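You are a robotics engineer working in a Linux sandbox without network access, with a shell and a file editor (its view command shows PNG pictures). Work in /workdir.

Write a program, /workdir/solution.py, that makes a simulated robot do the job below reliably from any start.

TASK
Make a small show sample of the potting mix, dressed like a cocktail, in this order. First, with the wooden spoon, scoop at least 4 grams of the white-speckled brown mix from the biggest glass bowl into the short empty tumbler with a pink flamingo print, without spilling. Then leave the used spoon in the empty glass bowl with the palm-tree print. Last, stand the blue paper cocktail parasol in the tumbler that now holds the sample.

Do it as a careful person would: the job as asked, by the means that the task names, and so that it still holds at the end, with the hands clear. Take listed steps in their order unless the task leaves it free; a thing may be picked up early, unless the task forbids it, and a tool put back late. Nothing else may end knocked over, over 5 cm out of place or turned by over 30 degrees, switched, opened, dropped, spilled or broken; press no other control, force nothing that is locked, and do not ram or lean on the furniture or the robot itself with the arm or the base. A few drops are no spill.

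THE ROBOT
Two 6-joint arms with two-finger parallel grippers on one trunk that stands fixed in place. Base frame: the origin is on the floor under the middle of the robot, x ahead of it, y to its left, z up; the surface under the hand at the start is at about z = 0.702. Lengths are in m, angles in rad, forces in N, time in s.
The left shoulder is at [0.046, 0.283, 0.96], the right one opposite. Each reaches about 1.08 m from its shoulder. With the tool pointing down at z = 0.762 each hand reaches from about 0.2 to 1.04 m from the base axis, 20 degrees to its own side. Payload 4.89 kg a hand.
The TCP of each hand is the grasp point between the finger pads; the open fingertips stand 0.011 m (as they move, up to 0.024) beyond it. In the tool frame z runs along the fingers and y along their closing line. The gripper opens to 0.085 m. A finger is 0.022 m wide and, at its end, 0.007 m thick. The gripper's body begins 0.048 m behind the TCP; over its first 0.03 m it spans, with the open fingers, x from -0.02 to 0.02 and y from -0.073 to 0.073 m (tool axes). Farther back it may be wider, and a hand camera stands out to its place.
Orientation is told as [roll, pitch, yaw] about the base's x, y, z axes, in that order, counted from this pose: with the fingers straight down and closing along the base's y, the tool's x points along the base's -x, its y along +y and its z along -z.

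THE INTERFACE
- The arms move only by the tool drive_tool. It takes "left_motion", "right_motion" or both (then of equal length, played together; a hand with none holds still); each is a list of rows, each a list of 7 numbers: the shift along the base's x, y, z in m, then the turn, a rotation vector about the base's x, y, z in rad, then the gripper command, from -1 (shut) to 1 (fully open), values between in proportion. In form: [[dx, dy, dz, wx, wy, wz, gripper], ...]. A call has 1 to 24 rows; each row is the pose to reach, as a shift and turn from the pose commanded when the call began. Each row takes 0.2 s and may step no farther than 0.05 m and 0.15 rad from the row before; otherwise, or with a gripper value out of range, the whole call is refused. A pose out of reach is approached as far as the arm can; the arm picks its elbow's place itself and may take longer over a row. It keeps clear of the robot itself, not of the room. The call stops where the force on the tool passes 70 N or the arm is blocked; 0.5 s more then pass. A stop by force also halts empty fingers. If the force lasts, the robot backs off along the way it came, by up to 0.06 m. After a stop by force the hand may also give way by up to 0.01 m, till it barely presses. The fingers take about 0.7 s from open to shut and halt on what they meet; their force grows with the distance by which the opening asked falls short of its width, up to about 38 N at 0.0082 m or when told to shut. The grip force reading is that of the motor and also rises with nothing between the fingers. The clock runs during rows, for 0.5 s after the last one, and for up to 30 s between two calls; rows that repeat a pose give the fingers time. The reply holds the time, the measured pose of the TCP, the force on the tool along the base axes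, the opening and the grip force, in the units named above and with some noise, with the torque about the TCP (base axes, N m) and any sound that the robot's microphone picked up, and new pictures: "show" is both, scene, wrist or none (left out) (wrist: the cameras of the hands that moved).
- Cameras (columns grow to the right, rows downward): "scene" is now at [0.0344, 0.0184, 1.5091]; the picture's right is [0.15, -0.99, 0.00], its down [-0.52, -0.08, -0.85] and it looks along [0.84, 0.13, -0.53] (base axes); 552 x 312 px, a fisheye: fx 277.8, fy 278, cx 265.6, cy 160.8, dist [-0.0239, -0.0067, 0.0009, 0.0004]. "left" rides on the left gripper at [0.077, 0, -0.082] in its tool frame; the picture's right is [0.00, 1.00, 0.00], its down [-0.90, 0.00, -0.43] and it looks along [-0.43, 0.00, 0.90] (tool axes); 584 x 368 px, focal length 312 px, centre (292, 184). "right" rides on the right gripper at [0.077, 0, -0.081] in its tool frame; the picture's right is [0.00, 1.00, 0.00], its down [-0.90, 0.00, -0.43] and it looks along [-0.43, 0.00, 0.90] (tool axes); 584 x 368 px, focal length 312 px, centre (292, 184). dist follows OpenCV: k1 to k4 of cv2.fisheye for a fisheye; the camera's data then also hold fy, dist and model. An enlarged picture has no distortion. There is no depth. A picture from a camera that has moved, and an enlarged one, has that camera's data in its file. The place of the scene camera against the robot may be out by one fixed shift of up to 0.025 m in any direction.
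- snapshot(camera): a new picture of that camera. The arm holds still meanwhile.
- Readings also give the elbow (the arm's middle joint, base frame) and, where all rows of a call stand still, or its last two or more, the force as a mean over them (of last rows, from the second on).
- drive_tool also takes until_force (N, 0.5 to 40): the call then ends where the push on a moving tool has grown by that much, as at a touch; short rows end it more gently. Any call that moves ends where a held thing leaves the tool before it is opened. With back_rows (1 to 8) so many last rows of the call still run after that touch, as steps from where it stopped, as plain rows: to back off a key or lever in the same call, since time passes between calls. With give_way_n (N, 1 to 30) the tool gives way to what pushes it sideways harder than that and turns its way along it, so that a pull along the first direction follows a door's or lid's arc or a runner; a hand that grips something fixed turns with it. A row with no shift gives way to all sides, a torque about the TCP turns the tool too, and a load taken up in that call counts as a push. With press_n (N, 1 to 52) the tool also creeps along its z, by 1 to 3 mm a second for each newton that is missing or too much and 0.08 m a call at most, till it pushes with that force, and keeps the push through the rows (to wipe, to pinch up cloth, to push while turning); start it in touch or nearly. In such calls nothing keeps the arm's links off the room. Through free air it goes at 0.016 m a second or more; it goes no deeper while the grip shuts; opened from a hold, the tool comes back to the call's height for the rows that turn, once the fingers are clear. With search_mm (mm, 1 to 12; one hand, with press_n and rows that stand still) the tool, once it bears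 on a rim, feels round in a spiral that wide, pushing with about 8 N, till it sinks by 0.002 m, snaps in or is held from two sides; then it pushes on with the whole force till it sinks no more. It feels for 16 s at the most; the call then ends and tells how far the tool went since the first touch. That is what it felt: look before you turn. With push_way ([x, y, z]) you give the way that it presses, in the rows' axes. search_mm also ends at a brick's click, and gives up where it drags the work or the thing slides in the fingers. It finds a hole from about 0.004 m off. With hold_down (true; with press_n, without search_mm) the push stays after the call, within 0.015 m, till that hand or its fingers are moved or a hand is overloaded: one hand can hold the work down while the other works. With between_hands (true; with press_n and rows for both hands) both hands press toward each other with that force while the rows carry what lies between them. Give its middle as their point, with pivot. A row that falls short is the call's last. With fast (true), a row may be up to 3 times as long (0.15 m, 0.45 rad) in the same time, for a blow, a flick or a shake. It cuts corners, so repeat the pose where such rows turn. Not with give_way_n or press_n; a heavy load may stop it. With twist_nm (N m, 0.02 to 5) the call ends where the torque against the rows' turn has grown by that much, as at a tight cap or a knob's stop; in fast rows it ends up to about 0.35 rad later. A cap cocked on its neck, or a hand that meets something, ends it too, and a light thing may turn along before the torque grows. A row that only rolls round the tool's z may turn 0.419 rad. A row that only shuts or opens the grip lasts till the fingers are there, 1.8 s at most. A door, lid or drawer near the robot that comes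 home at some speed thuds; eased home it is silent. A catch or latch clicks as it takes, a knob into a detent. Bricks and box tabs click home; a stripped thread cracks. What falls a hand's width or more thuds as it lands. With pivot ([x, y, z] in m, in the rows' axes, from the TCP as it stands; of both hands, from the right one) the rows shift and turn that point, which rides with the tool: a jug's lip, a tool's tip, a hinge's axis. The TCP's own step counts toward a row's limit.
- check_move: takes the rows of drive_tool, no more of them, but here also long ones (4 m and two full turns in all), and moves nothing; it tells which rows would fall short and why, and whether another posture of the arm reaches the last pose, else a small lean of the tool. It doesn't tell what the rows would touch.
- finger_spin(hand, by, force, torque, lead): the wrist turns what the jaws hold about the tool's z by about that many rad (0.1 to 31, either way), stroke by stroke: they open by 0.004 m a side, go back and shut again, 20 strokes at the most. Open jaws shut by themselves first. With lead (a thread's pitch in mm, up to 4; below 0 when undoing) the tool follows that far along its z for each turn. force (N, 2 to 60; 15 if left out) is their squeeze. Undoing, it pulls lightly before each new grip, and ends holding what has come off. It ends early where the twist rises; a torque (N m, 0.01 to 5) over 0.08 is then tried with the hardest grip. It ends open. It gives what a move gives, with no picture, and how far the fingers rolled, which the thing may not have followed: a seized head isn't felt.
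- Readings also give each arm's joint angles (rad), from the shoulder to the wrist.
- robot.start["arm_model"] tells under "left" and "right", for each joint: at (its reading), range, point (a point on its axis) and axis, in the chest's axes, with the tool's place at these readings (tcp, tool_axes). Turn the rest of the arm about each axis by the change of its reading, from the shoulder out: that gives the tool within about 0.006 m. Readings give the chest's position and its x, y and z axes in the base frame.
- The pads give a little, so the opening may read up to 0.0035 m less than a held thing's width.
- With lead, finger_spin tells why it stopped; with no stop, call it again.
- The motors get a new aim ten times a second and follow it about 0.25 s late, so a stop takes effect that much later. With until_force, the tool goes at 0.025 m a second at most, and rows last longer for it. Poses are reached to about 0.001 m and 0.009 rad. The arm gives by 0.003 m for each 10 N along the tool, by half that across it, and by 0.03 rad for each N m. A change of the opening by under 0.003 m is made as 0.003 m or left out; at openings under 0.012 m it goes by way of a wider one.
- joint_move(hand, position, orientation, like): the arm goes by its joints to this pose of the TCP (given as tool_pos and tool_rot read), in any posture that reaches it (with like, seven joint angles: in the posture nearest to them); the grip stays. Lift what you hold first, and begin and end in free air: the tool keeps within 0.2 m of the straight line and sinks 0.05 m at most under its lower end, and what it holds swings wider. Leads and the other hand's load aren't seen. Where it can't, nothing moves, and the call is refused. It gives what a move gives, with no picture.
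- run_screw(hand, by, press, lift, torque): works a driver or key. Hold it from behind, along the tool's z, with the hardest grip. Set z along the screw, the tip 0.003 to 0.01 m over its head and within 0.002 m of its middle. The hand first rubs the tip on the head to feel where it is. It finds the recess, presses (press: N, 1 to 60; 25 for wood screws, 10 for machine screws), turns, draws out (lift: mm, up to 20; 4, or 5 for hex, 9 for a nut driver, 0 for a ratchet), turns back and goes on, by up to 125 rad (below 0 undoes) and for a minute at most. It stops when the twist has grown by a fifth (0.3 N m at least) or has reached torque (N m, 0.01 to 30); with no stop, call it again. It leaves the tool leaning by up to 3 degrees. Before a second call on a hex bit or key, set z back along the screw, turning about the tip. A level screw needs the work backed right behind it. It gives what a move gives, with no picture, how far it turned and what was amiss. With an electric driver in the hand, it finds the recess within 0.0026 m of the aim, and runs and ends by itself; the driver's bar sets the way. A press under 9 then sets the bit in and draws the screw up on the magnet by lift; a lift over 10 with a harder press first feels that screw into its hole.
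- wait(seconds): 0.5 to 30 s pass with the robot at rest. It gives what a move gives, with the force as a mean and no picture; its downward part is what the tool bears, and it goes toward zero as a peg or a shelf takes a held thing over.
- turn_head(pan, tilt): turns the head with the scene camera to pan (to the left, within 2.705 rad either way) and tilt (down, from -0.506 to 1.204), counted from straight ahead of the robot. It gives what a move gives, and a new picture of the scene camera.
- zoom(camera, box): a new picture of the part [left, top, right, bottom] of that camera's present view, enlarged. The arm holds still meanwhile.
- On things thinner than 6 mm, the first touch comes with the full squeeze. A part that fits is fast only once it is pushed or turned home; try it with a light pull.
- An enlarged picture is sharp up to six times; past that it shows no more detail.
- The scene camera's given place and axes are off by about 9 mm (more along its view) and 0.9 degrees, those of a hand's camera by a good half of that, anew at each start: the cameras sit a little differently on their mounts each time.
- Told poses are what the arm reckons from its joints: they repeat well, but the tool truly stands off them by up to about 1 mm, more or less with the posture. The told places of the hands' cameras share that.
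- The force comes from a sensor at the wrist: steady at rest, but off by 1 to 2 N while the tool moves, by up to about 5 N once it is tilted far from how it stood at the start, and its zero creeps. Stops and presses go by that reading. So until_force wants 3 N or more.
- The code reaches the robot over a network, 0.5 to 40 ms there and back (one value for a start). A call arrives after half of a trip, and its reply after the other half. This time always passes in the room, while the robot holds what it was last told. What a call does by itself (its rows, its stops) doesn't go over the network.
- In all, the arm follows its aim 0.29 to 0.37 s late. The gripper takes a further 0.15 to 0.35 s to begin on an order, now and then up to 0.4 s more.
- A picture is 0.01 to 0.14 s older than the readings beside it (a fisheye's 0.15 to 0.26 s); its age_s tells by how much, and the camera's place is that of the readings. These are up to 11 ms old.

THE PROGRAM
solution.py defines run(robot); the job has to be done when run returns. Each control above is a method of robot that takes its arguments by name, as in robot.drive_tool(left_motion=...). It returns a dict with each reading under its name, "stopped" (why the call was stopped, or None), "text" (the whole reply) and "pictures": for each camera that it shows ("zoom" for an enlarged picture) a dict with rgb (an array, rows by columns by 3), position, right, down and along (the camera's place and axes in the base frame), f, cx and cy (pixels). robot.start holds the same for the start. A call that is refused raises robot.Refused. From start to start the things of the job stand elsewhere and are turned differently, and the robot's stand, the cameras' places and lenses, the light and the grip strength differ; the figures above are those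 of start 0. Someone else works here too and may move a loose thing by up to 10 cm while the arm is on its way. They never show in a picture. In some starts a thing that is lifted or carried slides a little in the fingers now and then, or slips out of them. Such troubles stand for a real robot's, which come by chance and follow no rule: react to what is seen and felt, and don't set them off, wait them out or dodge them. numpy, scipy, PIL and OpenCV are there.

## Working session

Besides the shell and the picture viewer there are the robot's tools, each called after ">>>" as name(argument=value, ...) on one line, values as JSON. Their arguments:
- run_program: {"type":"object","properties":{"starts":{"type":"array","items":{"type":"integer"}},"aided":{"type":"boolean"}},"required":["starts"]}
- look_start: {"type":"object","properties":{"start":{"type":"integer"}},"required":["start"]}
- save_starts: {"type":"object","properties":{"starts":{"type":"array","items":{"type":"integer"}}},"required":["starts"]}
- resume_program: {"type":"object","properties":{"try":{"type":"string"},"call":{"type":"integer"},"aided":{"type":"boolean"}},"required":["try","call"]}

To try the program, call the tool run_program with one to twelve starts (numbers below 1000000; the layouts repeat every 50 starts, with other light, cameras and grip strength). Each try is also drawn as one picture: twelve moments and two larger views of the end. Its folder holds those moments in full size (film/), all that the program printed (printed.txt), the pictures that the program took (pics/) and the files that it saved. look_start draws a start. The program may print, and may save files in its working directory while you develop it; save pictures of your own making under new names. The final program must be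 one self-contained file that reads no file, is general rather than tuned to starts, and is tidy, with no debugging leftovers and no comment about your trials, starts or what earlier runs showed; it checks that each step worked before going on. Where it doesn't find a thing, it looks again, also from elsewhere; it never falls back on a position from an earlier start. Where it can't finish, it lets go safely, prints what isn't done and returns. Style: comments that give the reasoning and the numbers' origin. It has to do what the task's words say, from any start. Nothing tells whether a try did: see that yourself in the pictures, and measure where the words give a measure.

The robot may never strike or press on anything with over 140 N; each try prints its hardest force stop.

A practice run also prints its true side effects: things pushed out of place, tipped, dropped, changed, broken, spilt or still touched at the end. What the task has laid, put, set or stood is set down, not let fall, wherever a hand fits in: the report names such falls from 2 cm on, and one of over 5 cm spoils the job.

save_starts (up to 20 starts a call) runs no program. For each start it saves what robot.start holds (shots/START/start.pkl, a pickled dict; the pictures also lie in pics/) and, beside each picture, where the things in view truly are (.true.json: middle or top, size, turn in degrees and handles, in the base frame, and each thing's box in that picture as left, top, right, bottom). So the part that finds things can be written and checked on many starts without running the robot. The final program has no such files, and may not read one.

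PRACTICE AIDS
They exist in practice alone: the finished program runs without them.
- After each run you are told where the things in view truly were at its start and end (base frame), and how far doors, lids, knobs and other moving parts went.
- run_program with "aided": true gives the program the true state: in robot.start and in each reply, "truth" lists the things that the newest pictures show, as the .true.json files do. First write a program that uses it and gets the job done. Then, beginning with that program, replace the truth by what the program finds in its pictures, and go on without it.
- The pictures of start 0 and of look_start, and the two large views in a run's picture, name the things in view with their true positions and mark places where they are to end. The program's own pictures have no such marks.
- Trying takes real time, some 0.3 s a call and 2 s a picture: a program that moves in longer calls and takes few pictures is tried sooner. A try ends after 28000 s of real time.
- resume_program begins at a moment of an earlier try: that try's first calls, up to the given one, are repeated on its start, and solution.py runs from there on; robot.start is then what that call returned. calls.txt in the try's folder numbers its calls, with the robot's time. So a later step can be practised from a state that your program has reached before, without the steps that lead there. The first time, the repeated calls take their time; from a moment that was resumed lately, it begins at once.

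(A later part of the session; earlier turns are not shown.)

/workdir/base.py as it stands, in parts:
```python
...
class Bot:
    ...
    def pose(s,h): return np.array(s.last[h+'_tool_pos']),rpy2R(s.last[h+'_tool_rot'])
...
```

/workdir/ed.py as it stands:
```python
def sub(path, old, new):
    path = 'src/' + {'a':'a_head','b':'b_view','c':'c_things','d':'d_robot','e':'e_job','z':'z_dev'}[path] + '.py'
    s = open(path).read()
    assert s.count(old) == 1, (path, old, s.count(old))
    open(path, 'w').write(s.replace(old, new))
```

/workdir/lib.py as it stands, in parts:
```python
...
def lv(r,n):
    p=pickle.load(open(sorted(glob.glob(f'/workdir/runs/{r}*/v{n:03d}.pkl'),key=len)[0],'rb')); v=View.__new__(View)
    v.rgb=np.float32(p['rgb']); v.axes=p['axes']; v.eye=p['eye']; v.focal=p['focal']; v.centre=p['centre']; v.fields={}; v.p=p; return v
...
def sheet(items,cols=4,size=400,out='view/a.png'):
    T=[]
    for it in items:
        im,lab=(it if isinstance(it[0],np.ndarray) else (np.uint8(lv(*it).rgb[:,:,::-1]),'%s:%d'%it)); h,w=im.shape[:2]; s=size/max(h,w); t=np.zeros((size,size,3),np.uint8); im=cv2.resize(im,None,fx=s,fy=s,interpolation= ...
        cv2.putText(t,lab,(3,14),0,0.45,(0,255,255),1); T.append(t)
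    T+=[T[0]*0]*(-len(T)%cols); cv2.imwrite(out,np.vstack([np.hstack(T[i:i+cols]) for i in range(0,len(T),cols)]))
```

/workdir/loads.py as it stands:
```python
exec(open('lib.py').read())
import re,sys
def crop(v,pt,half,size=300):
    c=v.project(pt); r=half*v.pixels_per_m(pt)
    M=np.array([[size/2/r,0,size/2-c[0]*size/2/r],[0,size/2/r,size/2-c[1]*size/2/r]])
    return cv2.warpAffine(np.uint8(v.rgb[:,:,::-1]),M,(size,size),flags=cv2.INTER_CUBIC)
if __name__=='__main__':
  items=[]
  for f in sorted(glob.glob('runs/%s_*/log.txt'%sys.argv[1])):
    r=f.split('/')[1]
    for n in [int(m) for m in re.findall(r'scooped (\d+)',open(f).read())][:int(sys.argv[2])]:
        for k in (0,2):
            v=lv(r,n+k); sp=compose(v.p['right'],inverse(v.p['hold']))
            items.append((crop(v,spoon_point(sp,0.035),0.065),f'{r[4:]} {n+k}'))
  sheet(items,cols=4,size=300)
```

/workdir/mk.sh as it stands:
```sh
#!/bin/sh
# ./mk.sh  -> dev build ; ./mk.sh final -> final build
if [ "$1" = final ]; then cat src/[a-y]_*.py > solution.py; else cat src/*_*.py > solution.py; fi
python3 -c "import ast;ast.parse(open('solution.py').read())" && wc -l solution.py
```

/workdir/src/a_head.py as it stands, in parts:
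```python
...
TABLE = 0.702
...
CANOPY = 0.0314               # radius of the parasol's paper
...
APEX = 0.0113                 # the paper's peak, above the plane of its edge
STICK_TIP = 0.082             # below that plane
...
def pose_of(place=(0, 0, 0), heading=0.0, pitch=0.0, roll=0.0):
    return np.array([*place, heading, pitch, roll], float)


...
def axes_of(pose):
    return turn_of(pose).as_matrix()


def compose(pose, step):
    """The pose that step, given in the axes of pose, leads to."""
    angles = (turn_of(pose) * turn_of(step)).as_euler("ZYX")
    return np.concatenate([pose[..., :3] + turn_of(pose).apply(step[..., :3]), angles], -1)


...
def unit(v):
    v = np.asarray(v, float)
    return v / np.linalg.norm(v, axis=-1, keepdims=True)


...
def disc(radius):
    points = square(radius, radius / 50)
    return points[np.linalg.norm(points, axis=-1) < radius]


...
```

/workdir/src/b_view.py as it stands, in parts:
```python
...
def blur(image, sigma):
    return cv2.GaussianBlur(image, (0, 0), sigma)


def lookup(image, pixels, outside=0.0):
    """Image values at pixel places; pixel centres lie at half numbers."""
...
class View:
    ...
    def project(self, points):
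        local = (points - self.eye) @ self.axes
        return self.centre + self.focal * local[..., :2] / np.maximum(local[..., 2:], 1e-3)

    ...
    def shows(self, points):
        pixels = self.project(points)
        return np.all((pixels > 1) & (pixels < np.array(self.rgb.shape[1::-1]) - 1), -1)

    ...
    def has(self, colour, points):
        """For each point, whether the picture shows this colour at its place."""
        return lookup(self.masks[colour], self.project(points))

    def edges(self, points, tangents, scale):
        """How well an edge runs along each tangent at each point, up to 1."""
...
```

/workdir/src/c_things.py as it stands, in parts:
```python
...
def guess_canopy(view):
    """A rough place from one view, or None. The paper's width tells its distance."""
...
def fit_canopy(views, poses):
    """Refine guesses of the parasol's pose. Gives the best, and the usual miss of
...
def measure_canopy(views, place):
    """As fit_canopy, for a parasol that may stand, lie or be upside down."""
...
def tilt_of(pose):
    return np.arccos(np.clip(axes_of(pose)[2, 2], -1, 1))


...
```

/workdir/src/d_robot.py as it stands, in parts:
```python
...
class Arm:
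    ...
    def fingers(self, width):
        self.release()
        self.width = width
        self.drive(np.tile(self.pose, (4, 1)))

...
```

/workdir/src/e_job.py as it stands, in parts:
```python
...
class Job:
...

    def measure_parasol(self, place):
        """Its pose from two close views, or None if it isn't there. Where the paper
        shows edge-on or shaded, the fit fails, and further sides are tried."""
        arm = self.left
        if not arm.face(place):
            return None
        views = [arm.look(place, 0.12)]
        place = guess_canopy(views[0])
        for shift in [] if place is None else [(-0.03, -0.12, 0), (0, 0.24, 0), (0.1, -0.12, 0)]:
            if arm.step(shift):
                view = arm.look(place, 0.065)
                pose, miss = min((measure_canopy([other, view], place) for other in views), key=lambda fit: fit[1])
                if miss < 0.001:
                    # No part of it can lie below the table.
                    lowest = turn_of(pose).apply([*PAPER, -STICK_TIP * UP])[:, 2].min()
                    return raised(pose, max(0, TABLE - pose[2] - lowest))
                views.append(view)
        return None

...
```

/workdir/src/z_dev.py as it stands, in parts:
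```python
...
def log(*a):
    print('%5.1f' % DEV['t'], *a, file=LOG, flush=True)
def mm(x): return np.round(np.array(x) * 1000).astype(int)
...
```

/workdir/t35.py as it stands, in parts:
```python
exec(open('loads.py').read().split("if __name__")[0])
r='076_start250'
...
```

View /workdir/view/a.png

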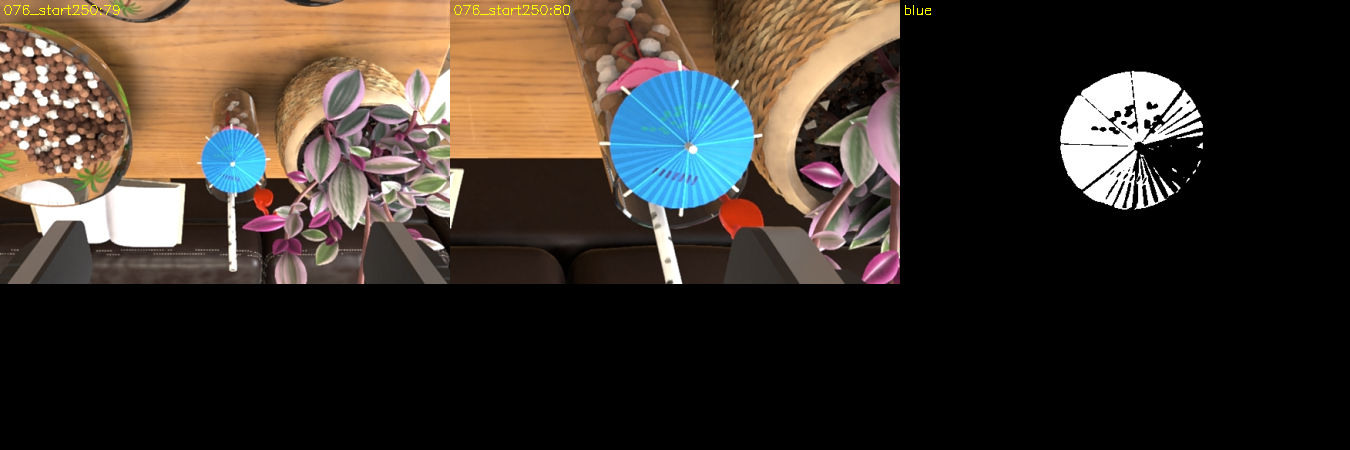

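```bash
cd /workdir && du -sh runs && cat > t37.py <<'EOF'
exec(open('loads.py').read().split("if __name__")[0])
# collect measurement pairs
import os
out=[]
for f in sorted(glob.glob('runs/0[67]*/log.txt')):
    r=f.split('/')[1]
    if int(r[:3])<66: continue
    L=[re.sub(' +',' ',l).strip() for l in open(f).read().split('\n')]
    seen=set()
    for a,b in zip(L,L[1:]):
        m,m2=re.search(r'canopy (\d+) 2 \[(.*?)\] ([\d.]+) (\d+) miss ([\d.]+)',a),re.search(r'canopy (\d+) 2 \[(.*?)\] ([\d.]+) (\d+)',b)
        if m and m2 and m[1]==m2[1] and abs(float(m[3])+float(m2[3])-180)<6 and float(m[5])<1:
            key=(int(m[4])//10,tuple(int(x)//30 for x in m[2].split()))
            if key in seen: continue
            seen.add(key); out.append((r,int(m[1]),int(m[4]),[int(x)/1000 for x in m[2].split()]))
print(len(out))
res=[]
for r,n,tilt,pl in out:
    a,b=lv(r,n-1),lv(r,n)
    if 'measure_parasol' not in a.p['stack']: continue
    fit=measure_canopy([a,b],np.array(pl)); other=fit_canopy([a,b],[compose(fit[0],pose_of(roll=np.pi))])
    right,wrong=sorted((fit[0],other[0]),key=lambda p:abs(np.degrees(tilt_of(p))-tilt))
    res.append((r,n,tilt,right,wrong))
pickle.dump(res,open('t37.pkl','wb')); print(len(res))
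EOF
time python3 t37.py
```

```text
14G	runs
207
207
real	1m18.668s
user	1m55.985s
sys	0m1.186s
```

```bash
cd /workdir && df -h . | tail -1; cat > t38.py <<'EOF'
exec(open('loads.py').read().split("if __name__")[0])
res=pickle.load(open('t37.pkl','rb'))
rows=[]
for r,n,tilt,right,wrong in res:
    vs=[lv(r,n-1),lv(r,n)]
    f=[]
    for v in vs:
        rgb=blur(v.rgb,0.7); R,G,B=np.moveaxis(np.log(rgb+8),-1,0); rg,gb=R-G,G-B
        m={'old':(rg<-0.42)&(gb<-0.22),'sat':(rg<-0.42)&((gb<-0.22)|(rgb[...,2]>225)),'rb':(R-B)<-0.5}
        middle,axes=right[:3],axes_of(right); paper=middle+disc(0.8*CANOPY)@axes.T
        px=v.project(paper)
        st=[v.edges(p[:3]-np.linspace(0.03,0.075,20)[:,None]*axes_of(p)[:,2],axes_of(p)[:,2],0.004).mean() for p in (right,wrong)]
        f.append([unit(v.eye-middle)@axes[:,2],st[0]-st[1],*[lookup(np.float32(k),px).mean() for k in m.values()],np.median(lookup(rgb,px)[:,2])])
    rows.append((r,n,tilt,right[2],np.array(f)))
pickle.dump(rows,open('t38.pkl','wb'))
F=np.vstack([x[4] for x in rows])
for name,sel in (('top',F[:,0]>0.5),('under',F[:,0]<-0.5)):
    print(name,sel.sum())
    for k,nm in enumerate(('old','sat','rb','B')): print('  ',nm,np.percentile(F[sel,2+k],[0,2,10,50,90,98,100]))
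for k,nm in enumerate(('old','sat','rb')):
    marg=np.array([(f[:,1]+4*f[:,0]*(f[:,2+k]-0.8)).sum() for *_,f in rows]); o=np.argsort(marg)[:8]
    print(nm,[(rows[i][0][1:3]+rows[i][0][9:],rows[i][2],round(marg[i],2)) for i in o])
EOF
time python3 t38.py | sed 's/np.float64//g'
```

```text
/dev/vda        252G   16G   66G  19% /
top 304
   old [0.655 0.823 0.919 0.954 0.98  0.989 0.99 ]
   sat [0.734 0.893 0.935 0.957 0.98  0.989 0.99 ]
   rb [0.802 0.972 0.978 0.99  0.992 0.992 0.993]
   B [129.87  142.849 159.832 189.534 220.968 242.962 252.554]
under 23
   old [0.446 0.466 0.497 0.583 0.683 0.692 0.698]
   sat [0.446 0.466 0.497 0.583 0.683 0.692 0.698]
   rb [0.531 0.552 0.616 0.668 0.755 0.759 0.763]
   B [140.244 141.397 146.421 164.626 185.447 191.289 193.575]
old [('76250', 28, (-0.95)), ('6918', 70, (-0.4)), ('758', 70, (0.01)), ('755', 70, (0.06)), ('73228', 28, (0.42)), ('69106', 70, (0.5)), ('76251', 70, (0.56)), ('7511', 148, (0.67))]
sat [('6918', 70, (-0.4)), ('758', 70, (0.01)), ('755', 70, (0.06)), ('69106', 70, (0.5)), ('76251', 70, (0.56)), ('7511', 148, (0.67)), ('76205', 28, (0.84)), ('73205', 28, (0.86))]
rb [('7511', 148, (-0.3)), ('6918', 70, (-0.18)), ('755', 70, (0.44)), ('69106', 70, (0.57)), ('758', 70, (0.57)), ('76251', 70, (0.63)), ('6621', 148, (1.33)), ('69106', 70, (1.36))]
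real	0m14.135s
user	0m12.784s
sys	0m1.341s
```

```bash
cd /workdir && cat > t39.py <<'EOF'
import pickle,numpy as np
rows=pickle.load(open('t38.pkl','rb')); res=pickle.load(open('t37.pkl','rb'))
for th in (0.84,0.87):
    marg=np.array([(f[:,1]+4*f[:,0]*(f[:,4]-th)).sum() for *_,f in rows]); o=np.argsort(marg)[:8]
    print(th,[(rows[i][0][1:3]+rows[i][0][9:],rows[i][2],round(float(marg[i]),2)) for i in o])
for i in o[:5]: print(rows[i][:4],np.round(rows[i][4][:,[0,1,4]],2).tolist())
exec(open('loads.py').read().split("if __name__")[0])
sheet([(rows[i][0],rows[i][1]+k) for k in (-1,0) for i in o[:4]],cols=4,size=330)
EOF
python3 t39.py
```

```text
0.84 [('6918', 70, -0.29), ('7511', 148, 0.02), ('755', 70, 0.2), ('758', 70, 0.34), ('69106', 70, 0.52), ('76251', 70, 0.6), ('72166', 28, 1.1), ('740', 28, 1.1)]
0.87 [('6918', 70, -0.37), ('755', 70, 0.02), ('758', 70, 0.16), ('7511', 148, 0.26), ('69106', 70, 0.49), ('76251', 70, 0.57), ('72166', 28, 0.87), ('740', 28, 0.87)]
('069_start18', 127, 70, np.float64(0.7063885278209345)) [[0.36, -0.04, 0.46], [0.3, 0.57, 0.62]]
('075_start5', 83, 70, np.float64(0.7271821373300944)) [[0.72, -0.05, 0.85], [0.77, 0.09, 0.88]]
('075_start8', 59, 70, np.float64(0.7288524478546744)) [[0.71, 0.24, 0.82], [0.78, 0.06, 0.87]]
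('075_start11', 75, 148, np.float64(0.7098820553504669)) [[-0.98, -0.57, 0.66], [-0.99, -0.71, 0.69]]
('069_start106', 15, 70, np.float64(0.7100501244468526)) [[0.11, 0.58, 0.71], [0.18, 0.14, 0.65]]
```

View /workdir/view/a.png

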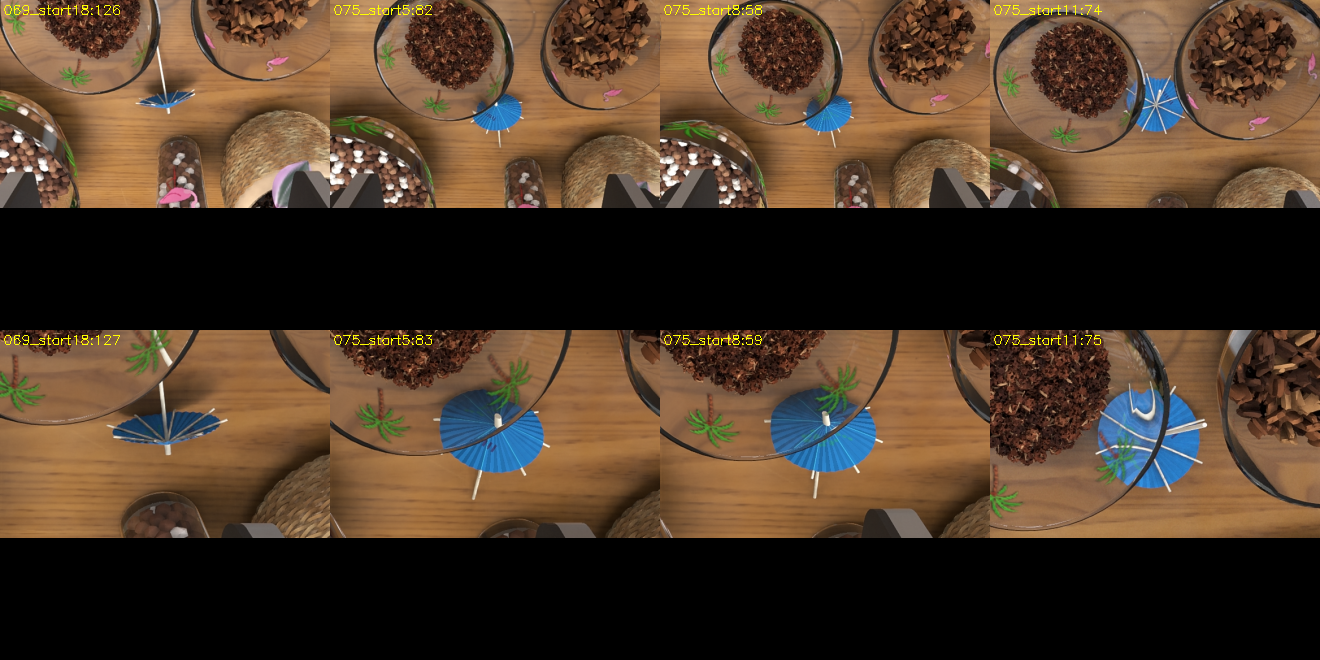

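```bash
cd /workdir && python3 - <<'EOF'
from ed import sub
sub('b', '''                     blue=(rg < -0.42) & (gb < -0.22),  # the arms' caps reach -0.37
''', '''                     # The arms' caps reach -0.37. In bright light, blue is cut off at 255.
                     blue=(rg < -0.42) & ((gb < -0.22) | (b > np.log(230))),
                     bluish=r - b < -0.5,
''')
sub('c', '''        """The paper's outline is much the same either way up. But from the side the
        stick shows, and its top is 0.9 blue while the ribs leave 0.7 of its underside."""
''', '''        """The paper's outline is much the same either way up. But from the side the stick
        shows; the top is all paper, while the ribs leave 0.7 of the underside; and one
        end of it rests on the table, or not far above."""
''')
sub('c', '''        return sum(view.edges(stick, axes[:, 2], 0.004).mean()
                   + 2 * unit(view.eye - middle) @ axes[:, 2] * (view.has("blue", paper).mean() - 0.8)
                   for view in views)
''', '''        low_end = middle[2] + min(APEX * axes[2, 2], -STICK_TIP * axes[2, 2])
        return sum(view.edges(stick, axes[:, 2], 0.004).mean()
                   + 2 * unit(view.eye - middle) @ axes[:, 2] * (view.has("bluish", paper).mean() - 0.84)
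                   for view in views) - 10 * abs(low_end - TABLE)
''')
EOF
cat > t39.py <<'EOF'
exec(open('loads.py').read().split("if __name__")[0])
res=pickle.load(open('t37.pkl','rb')); bad=0; E=[]
for r,n,tilt,right,wrong in res:
    vs=[lv(r,n-1),lv(r,n)]
    p,miss=measure_canopy(vs,guess_canopy(vs[0]) if guess_canopy(vs[0]) is not None else right[:3]); t=np.degrees(tilt_of(p))
    E.append(abs(t-tilt))
    if abs(t-tilt)>8 or miss>0.0007: print(r,n,tilt,round(t),mm(miss),mm(p[:3]))
print(np.percentile(E,[50,90,99]))
EOF
time python3 t39.py
```

```text
069_start103 15 148 149 0.7 [698.9 114.1 714.5]
069_start106 15 70 52 0.6 [913.4 156.2 710.1]
069_start18 127 70 143 1.3 [845.1 108.7 706.4]
[1.791 5.39  7.882]
real	1m8.639s
user	1m41.449s
sys	0m0.402s
```

```bash
cd /workdir && python3 - <<'EOF'
from ed import sub
sub('c', '''    """Refine guesses of the parasol's pose. Gives the best, and the usual miss of
    the paper's outline, which is endless where a view shows no paper. One view
    can't tell which way it leans, so that is only fitted to two or more."""
''', '''    """Refine guesses of the parasol's pose. Gives the best, and the usual miss of
    the paper's outline, which is endless where too little paper shows. One view
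    can't tell which way it leans, so that is only fitted to two or more."""
''')
sub('c', '''    return min(map(refine, poses), key=lambda fit: fit[0])[1:]
''', '''    _, pose, miss = min(map(refine, poses), key=lambda fit: fit[0])
    # Edge-on, the paper's thin ends don't show, and it seems farther off than it is.
    facing = max(abs(unit(view.eye - pose[:3]) @ axes_of(pose)[:, 2]) for view in views)
    return pose, miss if facing > 0.2 else np.inf
''')
sub('e', '''            """The looks on the way in also measure it anew, and better. But a fallen
            one may be hidden by the fingers, or show too little of its paper edge-on."""
''', '''            """The looks on the way in also measure it anew, and better. But a fallen
            one may show edge-on, or be hidden by the fingers."""
''')
sub('e', "            if miss > 0.001 or abs(unit(view.eye - pose[:3]) @ axes_of(pose)[:, 2]) < 0.2:\n", "            if miss > 0.001:\n")
EOF
rm -rf runs/0[0-5]*/v*.pkl; ./mk.sh; cp -r src src_bak10
```

```text
1561 solution.py
```

>>> run_program(starts=[250,255,256,257,258,259,260,261,262,263,264,265], aided=true)

```text
start 250: the program ran to its end; ended at 265 s after 339 calls; force stops 0; side effects: none; picture: runs/077_start250/film.png
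truly, at the start (base frame, m): wooden spoon middle [0.545, -0.165, 0.71], turned 88.0 degrees; big palm-print bowl middle [0.9, -0.106, 0.758], turned -90.0 degrees; flamingo tumbler middle [0.387, -0.022, 0.745], turned 75.0 degrees; medium palm-print bowl middle [0.675, -0.175, 0.742], turned -85.0 degrees; paper cocktail parasol middle [0.921, 0.119, 0.83], turned -85.0 degrees; plain glass tumbler middle [0.615, 0.325, 0.745], turned -20.0 degrees; small flamingo bowl middle [0.71, 0.195, 0.738], turned -35.0 degrees; small nursery pot middle [0.595, -0.42, 0.744], turned -90.0 degrees; palm-print tumbler middle [0.74, 0.335, 0.745], turned 0.0 degrees; flour scoop middle [0.565, 0.13, 0.723], turned -86.0 degrees; potted climbing plant middle [0.79, -0.37, 0.815], turned -90.0 degrees; flamingo stirrer middle [0.938, 0.129, 0.808], turned -89.0 degrees; potted tradescantia middle [0.909, 0.258, 0.863], turned -90.0 degrees; spotted paper straw middle [0.942, 0.115, 0.825], turned -88.0 degrees; small palm-print bowl middle [0.725, 0.025, 0.738], turned -70.0 degrees
truly, at the end (base frame, m): wooden spoon middle [0.655, -0.229, 0.789], turned 11.0 degrees; big palm-print bowl middle [0.9, -0.106, 0.758], turned -90.0 degrees; flamingo tumbler middle [0.387, -0.022, 0.745], turned 75.0 degrees; medium palm-print bowl middle [0.732, -0.218, 0.742], turned -85.0 degrees; paper cocktail parasol middle [0.367, -0.035, 0.759], turned -83.0 degrees; small nursery pot middle [0.595, -0.42, 0.744], turned -90.0 degrees
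truly, parts that move: left table drawer slides from 0 (shut) to 300 (open) mm: 0 at the start, 0 to 0 on the way, 0 at the end; right table drawer slides from 0 (shut) to 300 (open) mm: 0 at the start, 0 to 0 on the way, 0 at the end; pull-out reading board slides from 0 (shut) to 150 (open) mm: 150 at the start, 150 to 150 on the way, 150 at the end
count 14.3
Done.

start 255: the program ran to its end; ended at 476 s after 683 calls; force stops 0; side effects: none; picture: runs/077_start255/film.png
truly, at the start (base frame, m): wooden spoon middle [0.545, -0.115, 0.71], turned 88.0 degrees; big palm-print bowl middle [0.9, -0.056, 0.758], turned -90.0 degrees; flamingo tumbler middle [0.413, -0.037, 0.745], turned -17.0 degrees; medium palm-print bowl middle [0.675, -0.125, 0.742], turned -85.0 degrees; paper cocktail parasol middle [0.921, 0.169, 0.83], turned -85.0 degrees; small flamingo bowl middle [0.71, 0.245, 0.738], turned -35.0 degrees; flour scoop middle [0.565, 0.18, 0.723], turned -86.0 degrees; plain glass tumbler middle [0.615, 0.375, 0.745], turned -20.0 degrees; palm-print tumbler middle [0.74, 0.385, 0.745], turned 0.0 degrees; small palm-print bowl middle [0.725, 0.075, 0.738], turned -70.0 degrees; small nursery pot middle [0.595, -0.37, 0.744], turned -90.0 degrees; potted climbing plant middle [0.79, -0.32, 0.815], turned -90.0 degrees; potted tradescantia middle [0.909, 0.308, 0.863], turned -90.0 degrees; tall flamingo glass middle [0.929, 0.17, 0.782], turned -90.0 degrees
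truly, at the end (base frame, m): wooden spoon middle [0.604, -0.151, 0.788], turned 19.0 degrees; big palm-print bowl middle [0.9, -0.056, 0.758], turned -90.0 degrees; flamingo tumbler middle [0.413, -0.037, 0.745], turned -17.0 degrees; medium palm-print bowl middle [0.676, -0.125, 0.742], turned -85.0 degrees; paper cocktail parasol middle [0.389, -0.052, 0.76], turned -59.0 degrees; small nursery pot middle [0.595, -0.37, 0.744], turned -90.0 degrees; plain glass tumbler middle [0.615, 0.375, 0.745], turned -20.0 degrees
truly, parts that move: kitchen scale tare button slides from 0 (shut) to 2 (open) mm: -0 at the start, -0 to -0 on the way, -0 at the end; left table drawer slides from 0 (shut) to 300 (open) mm: 0 at the start, 0 to 0 on the way, 0 at the end; right table drawer slides from 0 (shut) to 300 (open) mm: 0 at the start, 0 to 0 on the way, 0 at the end; pull-out reading board slides from 0 (shut) to 150 (open) mm: 150 at the start, 150 to 150 on the way, 150 at the end
count 15.2
Done.

start 256: the program ran to its end; ended at 251 s after 330 calls; force stops 0; side effects: none; picture: runs/077_start256/film.png
truly, at the start (base frame, m): wooden spoon middle [0.595, -0.065, 0.71], turned 88.0 degrees; big palm-print bowl middle [0.95, -0.006, 0.758], turned -90.0 degrees; flamingo tumbler middle [0.491, 0.088, 0.745], turned -26.0 degrees; medium palm-print bowl middle [0.725, -0.075, 0.742], turned -85.0 degrees; paper cocktail parasol middle [0.971, 0.219, 0.83], turned -85.0 degrees; small flamingo bowl middle [0.76, 0.295, 0.738], turned -35.0 degrees; plain glass tumbler middle [0.665, 0.425, 0.745], turned -20.0 degrees; flour scoop middle [0.615, 0.23, 0.723], turned -86.0 degrees; small nursery pot middle [0.645, -0.32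, 0.744], turned -90.0 degrees; palm-print tumbler middle [0.79, 0.435, 0.745], turned 0.0 degrees; small palm-print bowl middle [0.775, 0.125, 0.738], turned -70.0 degrees; potted climbing plant middle [0.84, -0.27, 0.815], turned -90.0 degrees; potted tradescantia middle [0.959, 0.358, 0.863], turned -90.0 degrees; tall flamingo glass middle [0.979, 0.22, 0.782], turned -90.0 degrees
truly, at the end (base frame, m): wooden spoon middle [0.652, -0.103, 0.789], turned 22.0 degrees; big palm-print bowl middle [0.95, -0.006, 0.758], turned -90.0 degrees; flamingo tumbler middle [0.491, 0.088, 0.745], turned -26.0 degrees; medium palm-print bowl middle [0.725, -0.075, 0.742], turned -85.0 degrees; paper cocktail parasol middle [0.469, 0.074, 0.76], turned -84.0 degrees
truly, parts that move: left table drawer slides from 0 (shut) to 300 (open) mm: 0 at the start, 0 to 0 on the way, 0 at the end; right table drawer slides from 0 (shut) to 300 (open) mm: 0 at the start, 0 to 0 on the way, 0 at the end; pull-out reading board slides from 0 (shut) to 150 (open) mm: 150 at the start, 150 to 150 on the way, 150 at the end
count 14.4
Done.

start 257: the program ran to its end; ended at 250 s after 320 calls; force stops 0; side effects: none; picture: runs/077_start257/film.png
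truly, at the start (base frame, m): wooden spoon middle [0.569, -0.176, 0.71], turned -88.0 degrees; big palm-print bowl middle [0.95, -0.105, 0.758], turned -90.0 degrees; flamingo tumbler middle [0.384, -0.041, 0.745], turned -170.0 degrees; medium palm-print bowl middle [0.725, -0.175, 0.742], turned -85.0 degrees; paper cocktail parasol middle [0.971, 0.12, 0.83], turned -85.0 degrees; flour scoop middle [0.615, 0.13, 0.723], turned -86.0 degrees; small nursery pot middle [0.645, -0.42, 0.744], turned -90.0 degrees; small flamingo bowl middle [0.76, 0.195, 0.738], turned -35.0 degrees; plain glass tumbler middle [0.665, 0.325, 0.745], turned -20.0 degrees; small palm-print bowl middle [0.775, 0.025, 0.738], turned -70.0 degrees; potted climbing plant middle [0.84, -0.37, 0.815], turned -90.0 degrees; palm-print tumbler middle [0.79, 0.335, 0.745], turned 0.0 degrees; flamingo stirrer middle [0.988, 0.129, 0.808], turned -89.0 degrees
truly, at the end (base frame, m): wooden spoon middle [0.65, -0.195, 0.789], turned 14.0 degrees; big palm-print bowl middle [0.95, -0.105, 0.758], turned -90.0 degrees; flamingo tumbler middle [0.384, -0.041, 0.745], turned -170.0 degrees; medium palm-print bowl middle [0.725, -0.175, 0.742], turned -85.0 degrees; paper cocktail parasol middle [0.366, -0.055, 0.759], turned -83.0 degrees
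truly, parts that move: left table drawer slides from 0 (shut) to 300 (open) mm: 0 at the start, 0 to 0 on the way, 0 at the end
count 16.8
Done.

start 258: the program ran to its end; ended at 246 s after 313 calls; force stops 0; side effects: none; picture: runs/077_start258/film.png
truly, at the start (base frame, m): wooden spoon middle [0.505, -0.204, 0.71], turned -83.0 degrees; big palm-print bowl middle [0.9, -0.106, 0.758], turned -90.0 degrees; flamingo tumbler middle [0.387, -0.084, 0.745], turned 21.0 degrees; medium palm-print bowl middle [0.675, -0.175, 0.742], turned -85.0 degrees; paper cocktail parasol middle [0.921, 0.119, 0.83], turned -85.0 degrees; small nursery pot middle [0.595, -0.42, 0.744], turned -90.0 degrees; potted climbing plant middle [0.79, -0.37, 0.815], turned -90.0 degrees; flour scoop middle [0.565, 0.13, 0.723], turned -86.0 degrees; small flamingo bowl middle [0.71, 0.195, 0.738], turned -35.0 degrees; plain glass tumbler middle [0.615, 0.325, 0.745], turned -20.0 degrees; small palm-print bowl middle [0.725, 0.025, 0.738], turned -70.0 degrees; palm-print tumbler middle [0.74, 0.335, 0.745], turned 0.0 degrees
truly, at the end (base frame, m): wooden spoon middle [0.6, -0.196, 0.789], turned 15.0 degrees; big palm-print bowl middle [0.9, -0.106, 0.758], turned -90.0 degrees; flamingo tumbler middle [0.387, -0.084, 0.745], turned 21.0 degrees; medium palm-print bowl middle [0.675, -0.175, 0.742], turned -85.0 degrees; paper cocktail parasol middle [0.366, -0.096, 0.759], turned -82.0 degrees; small nursery pot middle [0.595, -0.42, 0.744], turned -90.0 degrees
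truly, parts that move: left table drawer slides from 0 (shut) to 300 (open) mm: 0 at the start, 0 to 0 on the way, 0 at the end; pull-out reading board slides from 0 (shut) to 150 (open) mm: 150 at the start, 150 to 150 on the way, 150 at the end
count 13.3
Done.

start 259: the program ran to its end; ended at 403 s after 503 calls; force stops 0; side effects: none; picture: runs/077_start259/film.png
truly, at the start (base frame, m): wooden spoon middle [0.545, -0.065, 0.71], turned 88.0 degrees; big palm-print bowl middle [0.9, -0.006, 0.758], turned -90.0 degrees; flamingo tumbler middle [0.4, 0.021, 0.745], turned 151.0 degrees; medium palm-print bowl middle [0.675, -0.075, 0.742], turned -85.0 degrees; paper cocktail parasol middle [0.921, 0.219, 0.83], turned -85.0 degrees; potted climbing plant middle [0.79, -0.27, 0.815], turned -90.0 degrees; small nursery pot middle [0.595, -0.32, 0.744], turned -90.0 degrees; flour scoop middle [0.565, 0.23, 0.723], turned -86.0 degrees; small flamingo bowl middle [0.71, 0.295, 0.738], turned -35.0 degrees; plain glass tumbler middle [0.615, 0.425, 0.745], turned -20.0 degrees; small palm-print bowl middle [0.725, 0.125, 0.738], turned -70.0 degrees; palm-print tumbler middle [0.74, 0.435, 0.745], turned 0.0 degrees; kitchen scale middle [0.635, -0.525, 0.711], turned -90.0 degrees; flamingo tumbler middle [0.979, -0.16, 0.745], turned -90.0 degrees; potted tradescantia middle [0.909, 0.358, 0.863], turned -90.0 degrees; tall flamingo glass middle [0.929, 0.22, 0.782], turned -90.0 degrees
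truly, at the end (base frame, m): wooden spoon middle [0.604, -0.107, 0.789], turned 23.0 degrees; big palm-print bowl middle [0.9, -0.006, 0.758], turned -90.0 degrees; flamingo tumbler middle [0.4, 0.021, 0.745], turned 151.0 degrees; medium palm-print bowl middle [0.675, -0.075, 0.742], turned -85.0 degrees; paper cocktail parasol middle [0.377, 0.008, 0.76], turned -11.0 degrees; plain glass tumbler middle [0.615, 0.425, 0.745], turned -20.0 degrees; small nursery pot middle [0.595, -0.32, 0.744], turned -90.0 degrees; kitchen scale tare button middle [0.549, -0.58, 0.721], slid to -0.0 (shut 0.0, open 0.002)
truly, parts that move: kitchen scale tare button slides from 0 (shut) to 2 (open) mm: -0 at the start, -0 to -0 on the way, -0 at the end; left table drawer slides from 0 (shut) to 300 (open) mm: 0 at the start, 0 to 0 on the way, 0 at the end; right table drawer slides from 0 (shut) to 300 (open) mm: 0 at the start, 0 to 0 on the way, 0 at the end; pull-out reading board slides from 0 (shut) to 150 (open) mm: 150 at the start, 150 to 150 on the way, 150 at the end
count 0.1
count 12.8
Done.

start 260: the program ran to its end; ended at 407 s after 462 calls; force stops 0; side effects: none; picture: runs/077_start260/film.png
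truly, at the start (base frame, m): wooden spoon middle [0.495, -0.115, 0.71], turned 88.0 degrees; big palm-print bowl middle [0.85, -0.056, 0.758], turned -90.0 degrees; flamingo tumbler middle [0.402, 0.018, 0.745], turned -31.0 degrees; medium palm-print bowl middle [0.625, -0.125, 0.742], turned -85.0 degrees; paper cocktail parasol middle [0.871, 0.169, 0.83], turned -85.0 degrees; small nursery pot middle [0.545, -0.37, 0.744], turned -90.0 degrees; potted climbing plant middle [0.74, -0.32, 0.815], turned -90.0 degrees; flamingo stirrer middle [0.888, 0.179, 0.808], turned -89.0 degrees; small flamingo bowl middle [0.66, 0.245, 0.738], turned -35.0 degrees; spotted paper straw middle [0.892, 0.165, 0.825], turned -88.0 degrees; potted tradescantia middle [0.859, 0.309, 0.863], turned -90.0 degrees; palm-print tumbler middle [0.69, 0.385, 0.745], turned 0.0 degrees; tall flamingo glass middle [0.879, 0.17, 0.782], turned -90.0 degrees; plain glass tumbler middle [0.565, 0.375, 0.745], turned -20.0 degrees; small palm-print bowl middle [0.675, 0.075, 0.738], turned -70.0 degrees; flour scoop middle [0.515, 0.18, 0.723], turned -86.0 degrees
truly, at the end (base frame, m): wooden spoon middle [0.552, -0.152, 0.789], turned 20.0 degrees; big palm-print bowl middle [0.85, -0.056, 0.758], turned -90.0 degrees; flamingo tumbler middle [0.402, 0.018, 0.745], turned -31.0 degrees; medium palm-print bowl middle [0.625, -0.125, 0.742], turned -85.0 degrees; paper cocktail parasol middle [0.383, 0.003, 0.76], turned -83.0 degrees; small nursery pot middle [0.545, -0.37, 0.744], turned -90.0 degrees; plain glass tumbler middle [0.565, 0.375, 0.745], turned -20.0 degrees; kitchen scale tare button middle [0.499, -0.63, 0.721], slid to -0.0 (shut 0.0, open 0.002)
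truly, parts that move: kitchen scale tare button slides from 0 (shut) to 2 (open) mm: -0 at the start, -0 to -0 on the way, -0 at the end; left table drawer slides from 0 (shut) to 300 (open) mm: 0 at the start, 0 to 0 on the way, 0 at the end; right table drawer slides from 0 (shut) to 300 (open) mm: 0 at the start, 0 to 0 on the way, 0 at the end; pull-out reading board slides from 0 (shut) to 150 (open) mm: 150 at the start, 150 to 150 on the way, 150 at the end
count 0.2
count 10.7
count 14.3
Done.

start 261: the program ran to its end; ended at 337 s after 398 calls; force stops 0; side effects: none; picture: runs/077_start261/film.png
truly, at the start (base frame, m): wooden spoon middle [0.495, -0.115, 0.71], turned 88.0 degrees; big palm-print bowl middle [0.85, -0.056, 0.758], turned -90.0 degrees; flamingo tumbler middle [0.284, 0.03, 0.745], turned -90.0 degrees; medium palm-print bowl middle [0.625, -0.125, 0.742], turned -85.0 degrees; paper cocktail parasol middle [0.871, 0.169, 0.83], turned -85.0 degrees; potted climbing plant middle [0.74, -0.32, 0.815], turned -90.0 degrees; small nursery pot middle [0.545, -0.37, 0.744], turned -90.0 degrees; small flamingo bowl middle [0.66, 0.245, 0.738], turned -35.0 degrees; flamingo stirrer middle [0.888, 0.179, 0.808], turned -89.0 degrees; spotted paper straw middle [0.892, 0.165, 0.825], turned -88.0 degrees; small palm-print bowl middle [0.675, 0.075, 0.738], turned -70.0 degrees; palm-print tumbler middle [0.69, 0.385, 0.745], turned 0.0 degrees; plain glass tumbler middle [0.565, 0.375, 0.745], turned -20.0 degrees; flour scoop middle [0.515, 0.18, 0.723], turned -86.0 degrees; potted tradescantia middle [0.859, 0.309, 0.863], turned -90.0 degrees; tall flamingo glass middle [0.879, 0.17, 0.782], turned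 -90.0 degrees
truly, at the end (base frame, m): wooden spoon middle [0.552, -0.152, 0.789], turned 20.0 degrees; big palm-print bowl middle [0.85, -0.056, 0.758], turned -90.0 degrees; flamingo tumbler middle [0.284, 0.03, 0.745], turned -90.0 degrees; medium palm-print bowl middle [0.625, -0.125, 0.742], turned -85.0 degrees; paper cocktail parasol middle [0.262, 0.018, 0.76], turned -82.0 degrees; small nursery pot middle [0.545, -0.37, 0.744], turned -90.0 degrees; plain glass tumbler middle [0.565, 0.375, 0.745], turned -20.0 degrees; kitchen scale tare button middle [0.499, -0.63, 0.721], slid to -0.0 (shut 0.0, open 0.002)
truly, parts that move: kitchen scale tare button slides from 0 (shut) to 2 (open) mm: -0 at the start, -0 to -0 on the way, -0 at the end; left table drawer slides from 0 (shut) to 300 (open) mm: 0 at the start, 0 to 0 on the way, 0 at the end; pull-out reading board slides from 0 (shut) to 150 (open) mm: 150 at the start, 150 to 150 on the way, 150 at the end
count 11.2
count 16.7
Done.

start 262: the program ran to its end; ended at 328 s after 400 calls; force stops 0; side effects: none; picture: runs/077_start262/film.png
truly, at the start (base frame, m): wooden spoon middle [0.545, -0.065, 0.71], turned 88.0 degrees; big palm-print bowl middle [0.9, -0.006, 0.758], turned -90.0 degrees; flamingo tumbler middle [0.432, 0.031, 0.745], turned -37.0 degrees; medium palm-print bowl middle [0.675, -0.075, 0.742], turned -85.0 degrees; paper cocktail parasol middle [0.921, 0.219, 0.83], turned -85.0 degrees; plain glass tumbler middle [0.615, 0.425, 0.745], turned -20.0 degrees; small flamingo bowl middle [0.71, 0.295, 0.738], turned -35.0 degrees; flour scoop middle [0.565, 0.23, 0.723], turned -86.0 degrees; small nursery pot middle [0.595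, -0.32, 0.744], turned -90.0 degrees; palm-print tumbler middle [0.74, 0.435, 0.745], turned 0.0 degrees; potted climbing plant middle [0.79, -0.27, 0.815], turned -90.0 degrees; small palm-print bowl middle [0.725, 0.125, 0.738], turned -70.0 degrees; potted tradescantia middle [0.909, 0.358, 0.863], turned -90.0 degrees; tall flamingo glass middle [0.929, 0.22, 0.782], turned -90.0 degrees
truly, at the end (base frame, m): wooden spoon middle [0.604, -0.106, 0.788], turned 23.0 degrees; big palm-print bowl middle [0.9, -0.006, 0.758], turned -90.0 degrees; flamingo tumbler middle [0.432, 0.031, 0.745], turned -37.0 degrees; medium palm-print bowl middle [0.675, -0.075, 0.742], turned -85.0 degrees; paper cocktail parasol middle [0.412, 0.018, 0.759], turned -81.0 degrees; plain glass tumbler middle [0.615, 0.425, 0.745], turned -20.0 degrees; small nursery pot middle [0.595, -0.32, 0.744], turned -90.0 degrees; kitchen scale tare button middle [0.549, -0.58, 0.721], slid to -0.0 (shut 0.0, open 0.002)
truly, parts that move: kitchen scale tare button slides from 0 (shut) to 2 (open) mm: -0 at the start, -0 to -0 on the way, -0 at the end; left table drawer slides from 0 (shut) to 300 (open) mm: 0 at the start, 0 to 0 on the way, 0 at the end; right table drawer slides from 0 (shut) to 300 (open) mm: 0 at the start, 0 to 0 on the way, 0 at the end
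count 11.4
count 17.7
Done.

start 263: the program ran to its end; ended at 249 s after 313 calls; force stops 0; side effects: none; picture: runs/077_start263/film.png
truly, at the start (base frame, m): wooden spoon middle [0.495, -0.165, 0.71], turned 88.0 degrees; big palm-print bowl middle [0.85, -0.106, 0.758], turned -90.0 degrees; flamingo tumbler middle [0.287, -0.025, 0.745], turned -120.0 degrees; medium palm-print bowl middle [0.625, -0.175, 0.742], turned -85.0 degrees; paper cocktail parasol middle [0.871, 0.119, 0.83], turned -85.0 degrees; potted climbing plant middle [0.74, -0.37, 0.815], turned -90.0 degrees; small nursery pot middle [0.545, -0.42, 0.744], turned -90.0 degrees; flour scoop middle [0.515, 0.13, 0.723], turned -86.0 degrees; small flamingo bowl middle [0.66, 0.195, 0.738], turned -35.0 degrees; small palm-print bowl middle [0.675, 0.025, 0.738], turned -70.0 degrees; plain glass tumbler middle [0.565, 0.325, 0.745], turned -20.0 degrees; kitchen scale middle [0.585, -0.625, 0.711], turned -90.0 degrees; flamingo tumbler middle [0.929, -0.26, 0.745], turned -90.0 degrees; flamingo stirrer middle [0.888, 0.129, 0.808], turned -89.0 degrees; spotted paper straw middle [0.892, 0.115, 0.825], turned -88.0 degrees; palm-print tumbler middle [0.69, 0.335, 0.745], turned 0.0 degrees
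truly, at the end (base frame, m): wooden spoon middle [0.551, -0.198, 0.789], turned 15.0 degrees; big palm-print bowl middle [0.85, -0.106, 0.758], turned -90.0 degrees; flamingo tumbler middle [0.287, -0.025, 0.745], turned -120.0 degrees; medium palm-print bowl middle [0.625, -0.175, 0.742], turned -85.0 degrees; paper cocktail parasol middle [0.266, -0.039, 0.76], turned -81.0 degrees; small nursery pot middle [0.545, -0.42, 0.744], turned -90.0 degrees; plain glass tumbler middle [0.565, 0.325, 0.745], turned -20.0 degrees
truly, parts that move: left table drawer slides from 0 (shut) to 300 (open) mm: 0 at the start, 0 to 0 on the way, 0 at the end; pull-out reading board slides from 0 (shut) to 150 (open) mm: 150 at the start, 150 to 150 on the way, 150 at the end
count 14.7
Done.

start 264: the program ran to its end; ended at 421 s after 496 calls; force stops 0; side effects: none; picture: runs/077_start264/film.png
truly, at the start (base frame, m): wooden spoon middle [0.545, -0.165, 0.71], turned 88.0 degrees; big palm-print bowl middle [0.9, -0.106, 0.758], turned -90.0 degrees; flamingo tumbler middle [0.406, -0.078, 0.745], turned -76.0 degrees; medium palm-print bowl middle [0.675, -0.175, 0.742], turned -85.0 degrees; paper cocktail parasol middle [0.921, 0.119, 0.83], turned -85.0 degrees; small nursery pot middle [0.595, -0.42, 0.744], turned -90.0 degrees; potted climbing plant middle [0.79, -0.37, 0.815], turned -90.0 degrees; flour scoop middle [0.565, 0.13, 0.723], turned -86.0 degrees; small flamingo bowl middle [0.71, 0.195, 0.738], turned -35.0 degrees; plain glass tumbler middle [0.615, 0.325, 0.745], turned -20.0 degrees; small palm-print bowl middle [0.725, 0.025, 0.738], turned -70.0 degrees; kitchen scale middle [0.635, -0.625, 0.711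], turned -90.0 degrees
truly, at the end (base frame, m): wooden spoon middle [0.6, -0.196, 0.789], turned 14.0 degrees; big palm-print bowl middle [0.9, -0.106, 0.758], turned -90.0 degrees; flamingo tumbler middle [0.406, -0.078, 0.745], turned -76.0 degrees; medium palm-print bowl middle [0.675, -0.175, 0.742], turned -85.0 degrees; paper cocktail parasol middle [0.384, -0.091, 0.76], turned 178.0 degrees; small nursery pot middle [0.595, -0.42, 0.744], turned -90.0 degrees
truly, parts that move: left table drawer slides from 0 (shut) to 300 (open) mm: 0 at the start, 0 to 0 on the way, 0 at the end; right table drawer slides from 0 (shut) to 300 (open) mm: 0 at the start, 0 to 0 on the way, 0 at the end; pull-out reading board slides from 0 (shut) to 150 (open) mm: 150 at the start, 150 to 150 on the way, 150 at the end
count 11.4
count 16.4
Done.

start 265: the program ran to its end; ended at 245 s after 313 calls; force stops 0; side effects: none; picture: runs/077_start265/film.png
truly, at the start (base frame, m): wooden spoon middle [0.545, -0.165, 0.71], turned 88.0 degrees; big palm-print bowl middle [0.9, -0.106, 0.758], turned -90.0 degrees; flamingo tumbler middle [0.37, -0.064, 0.745], turned -128.0 degrees; medium palm-print bowl middle [0.675, -0.175, 0.742], turned -85.0 degrees; paper cocktail parasol middle [0.921, 0.119, 0.83], turned -85.0 degrees; potted climbing plant middle [0.79, -0.37, 0.815], turned -90.0 degrees; small nursery pot middle [0.595, -0.42, 0.744], turned -90.0 degrees; flour scoop middle [0.565, 0.13, 0.723], turned -86.0 degrees; small flamingo bowl middle [0.71, 0.195, 0.738], turned -35.0 degrees; plain glass tumbler middle [0.615, 0.325, 0.745], turned -20.0 degrees; small palm-print bowl middle [0.725, 0.025, 0.738],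 turned -70.0 degrees; kitchen scale middle [0.635, -0.625, 0.711], turned -90.0 degrees; palm-print tumbler middle [0.74, 0.335, 0.745], turned 0.0 degrees
truly, at the end (base frame, m): wooden spoon middle [0.6, -0.196, 0.789], turned 15.0 degrees; big palm-print bowl middle [0.9, -0.106, 0.758], turned -90.0 degrees; flamingo tumbler middle [0.37, -0.064, 0.745], turned -128.0 degrees; medium palm-print bowl middle [0.675, -0.175, 0.742], turned -85.0 degrees; paper cocktail parasol middle [0.349, -0.078, 0.76], turned -85.0 degrees; small nursery pot middle [0.595, -0.42, 0.744], turned -90.0 degrees
truly, parts that move: left table drawer slides from 0 (shut) to 300 (open) mm: 0 at the start, 0 to 0 on the way, 0 at the end; pull-out reading board slides from 0 (shut) to 150 (open) mm: 150 at the start, 150 to 150 on the way, 150 at the end
count 15.2
Done.
```

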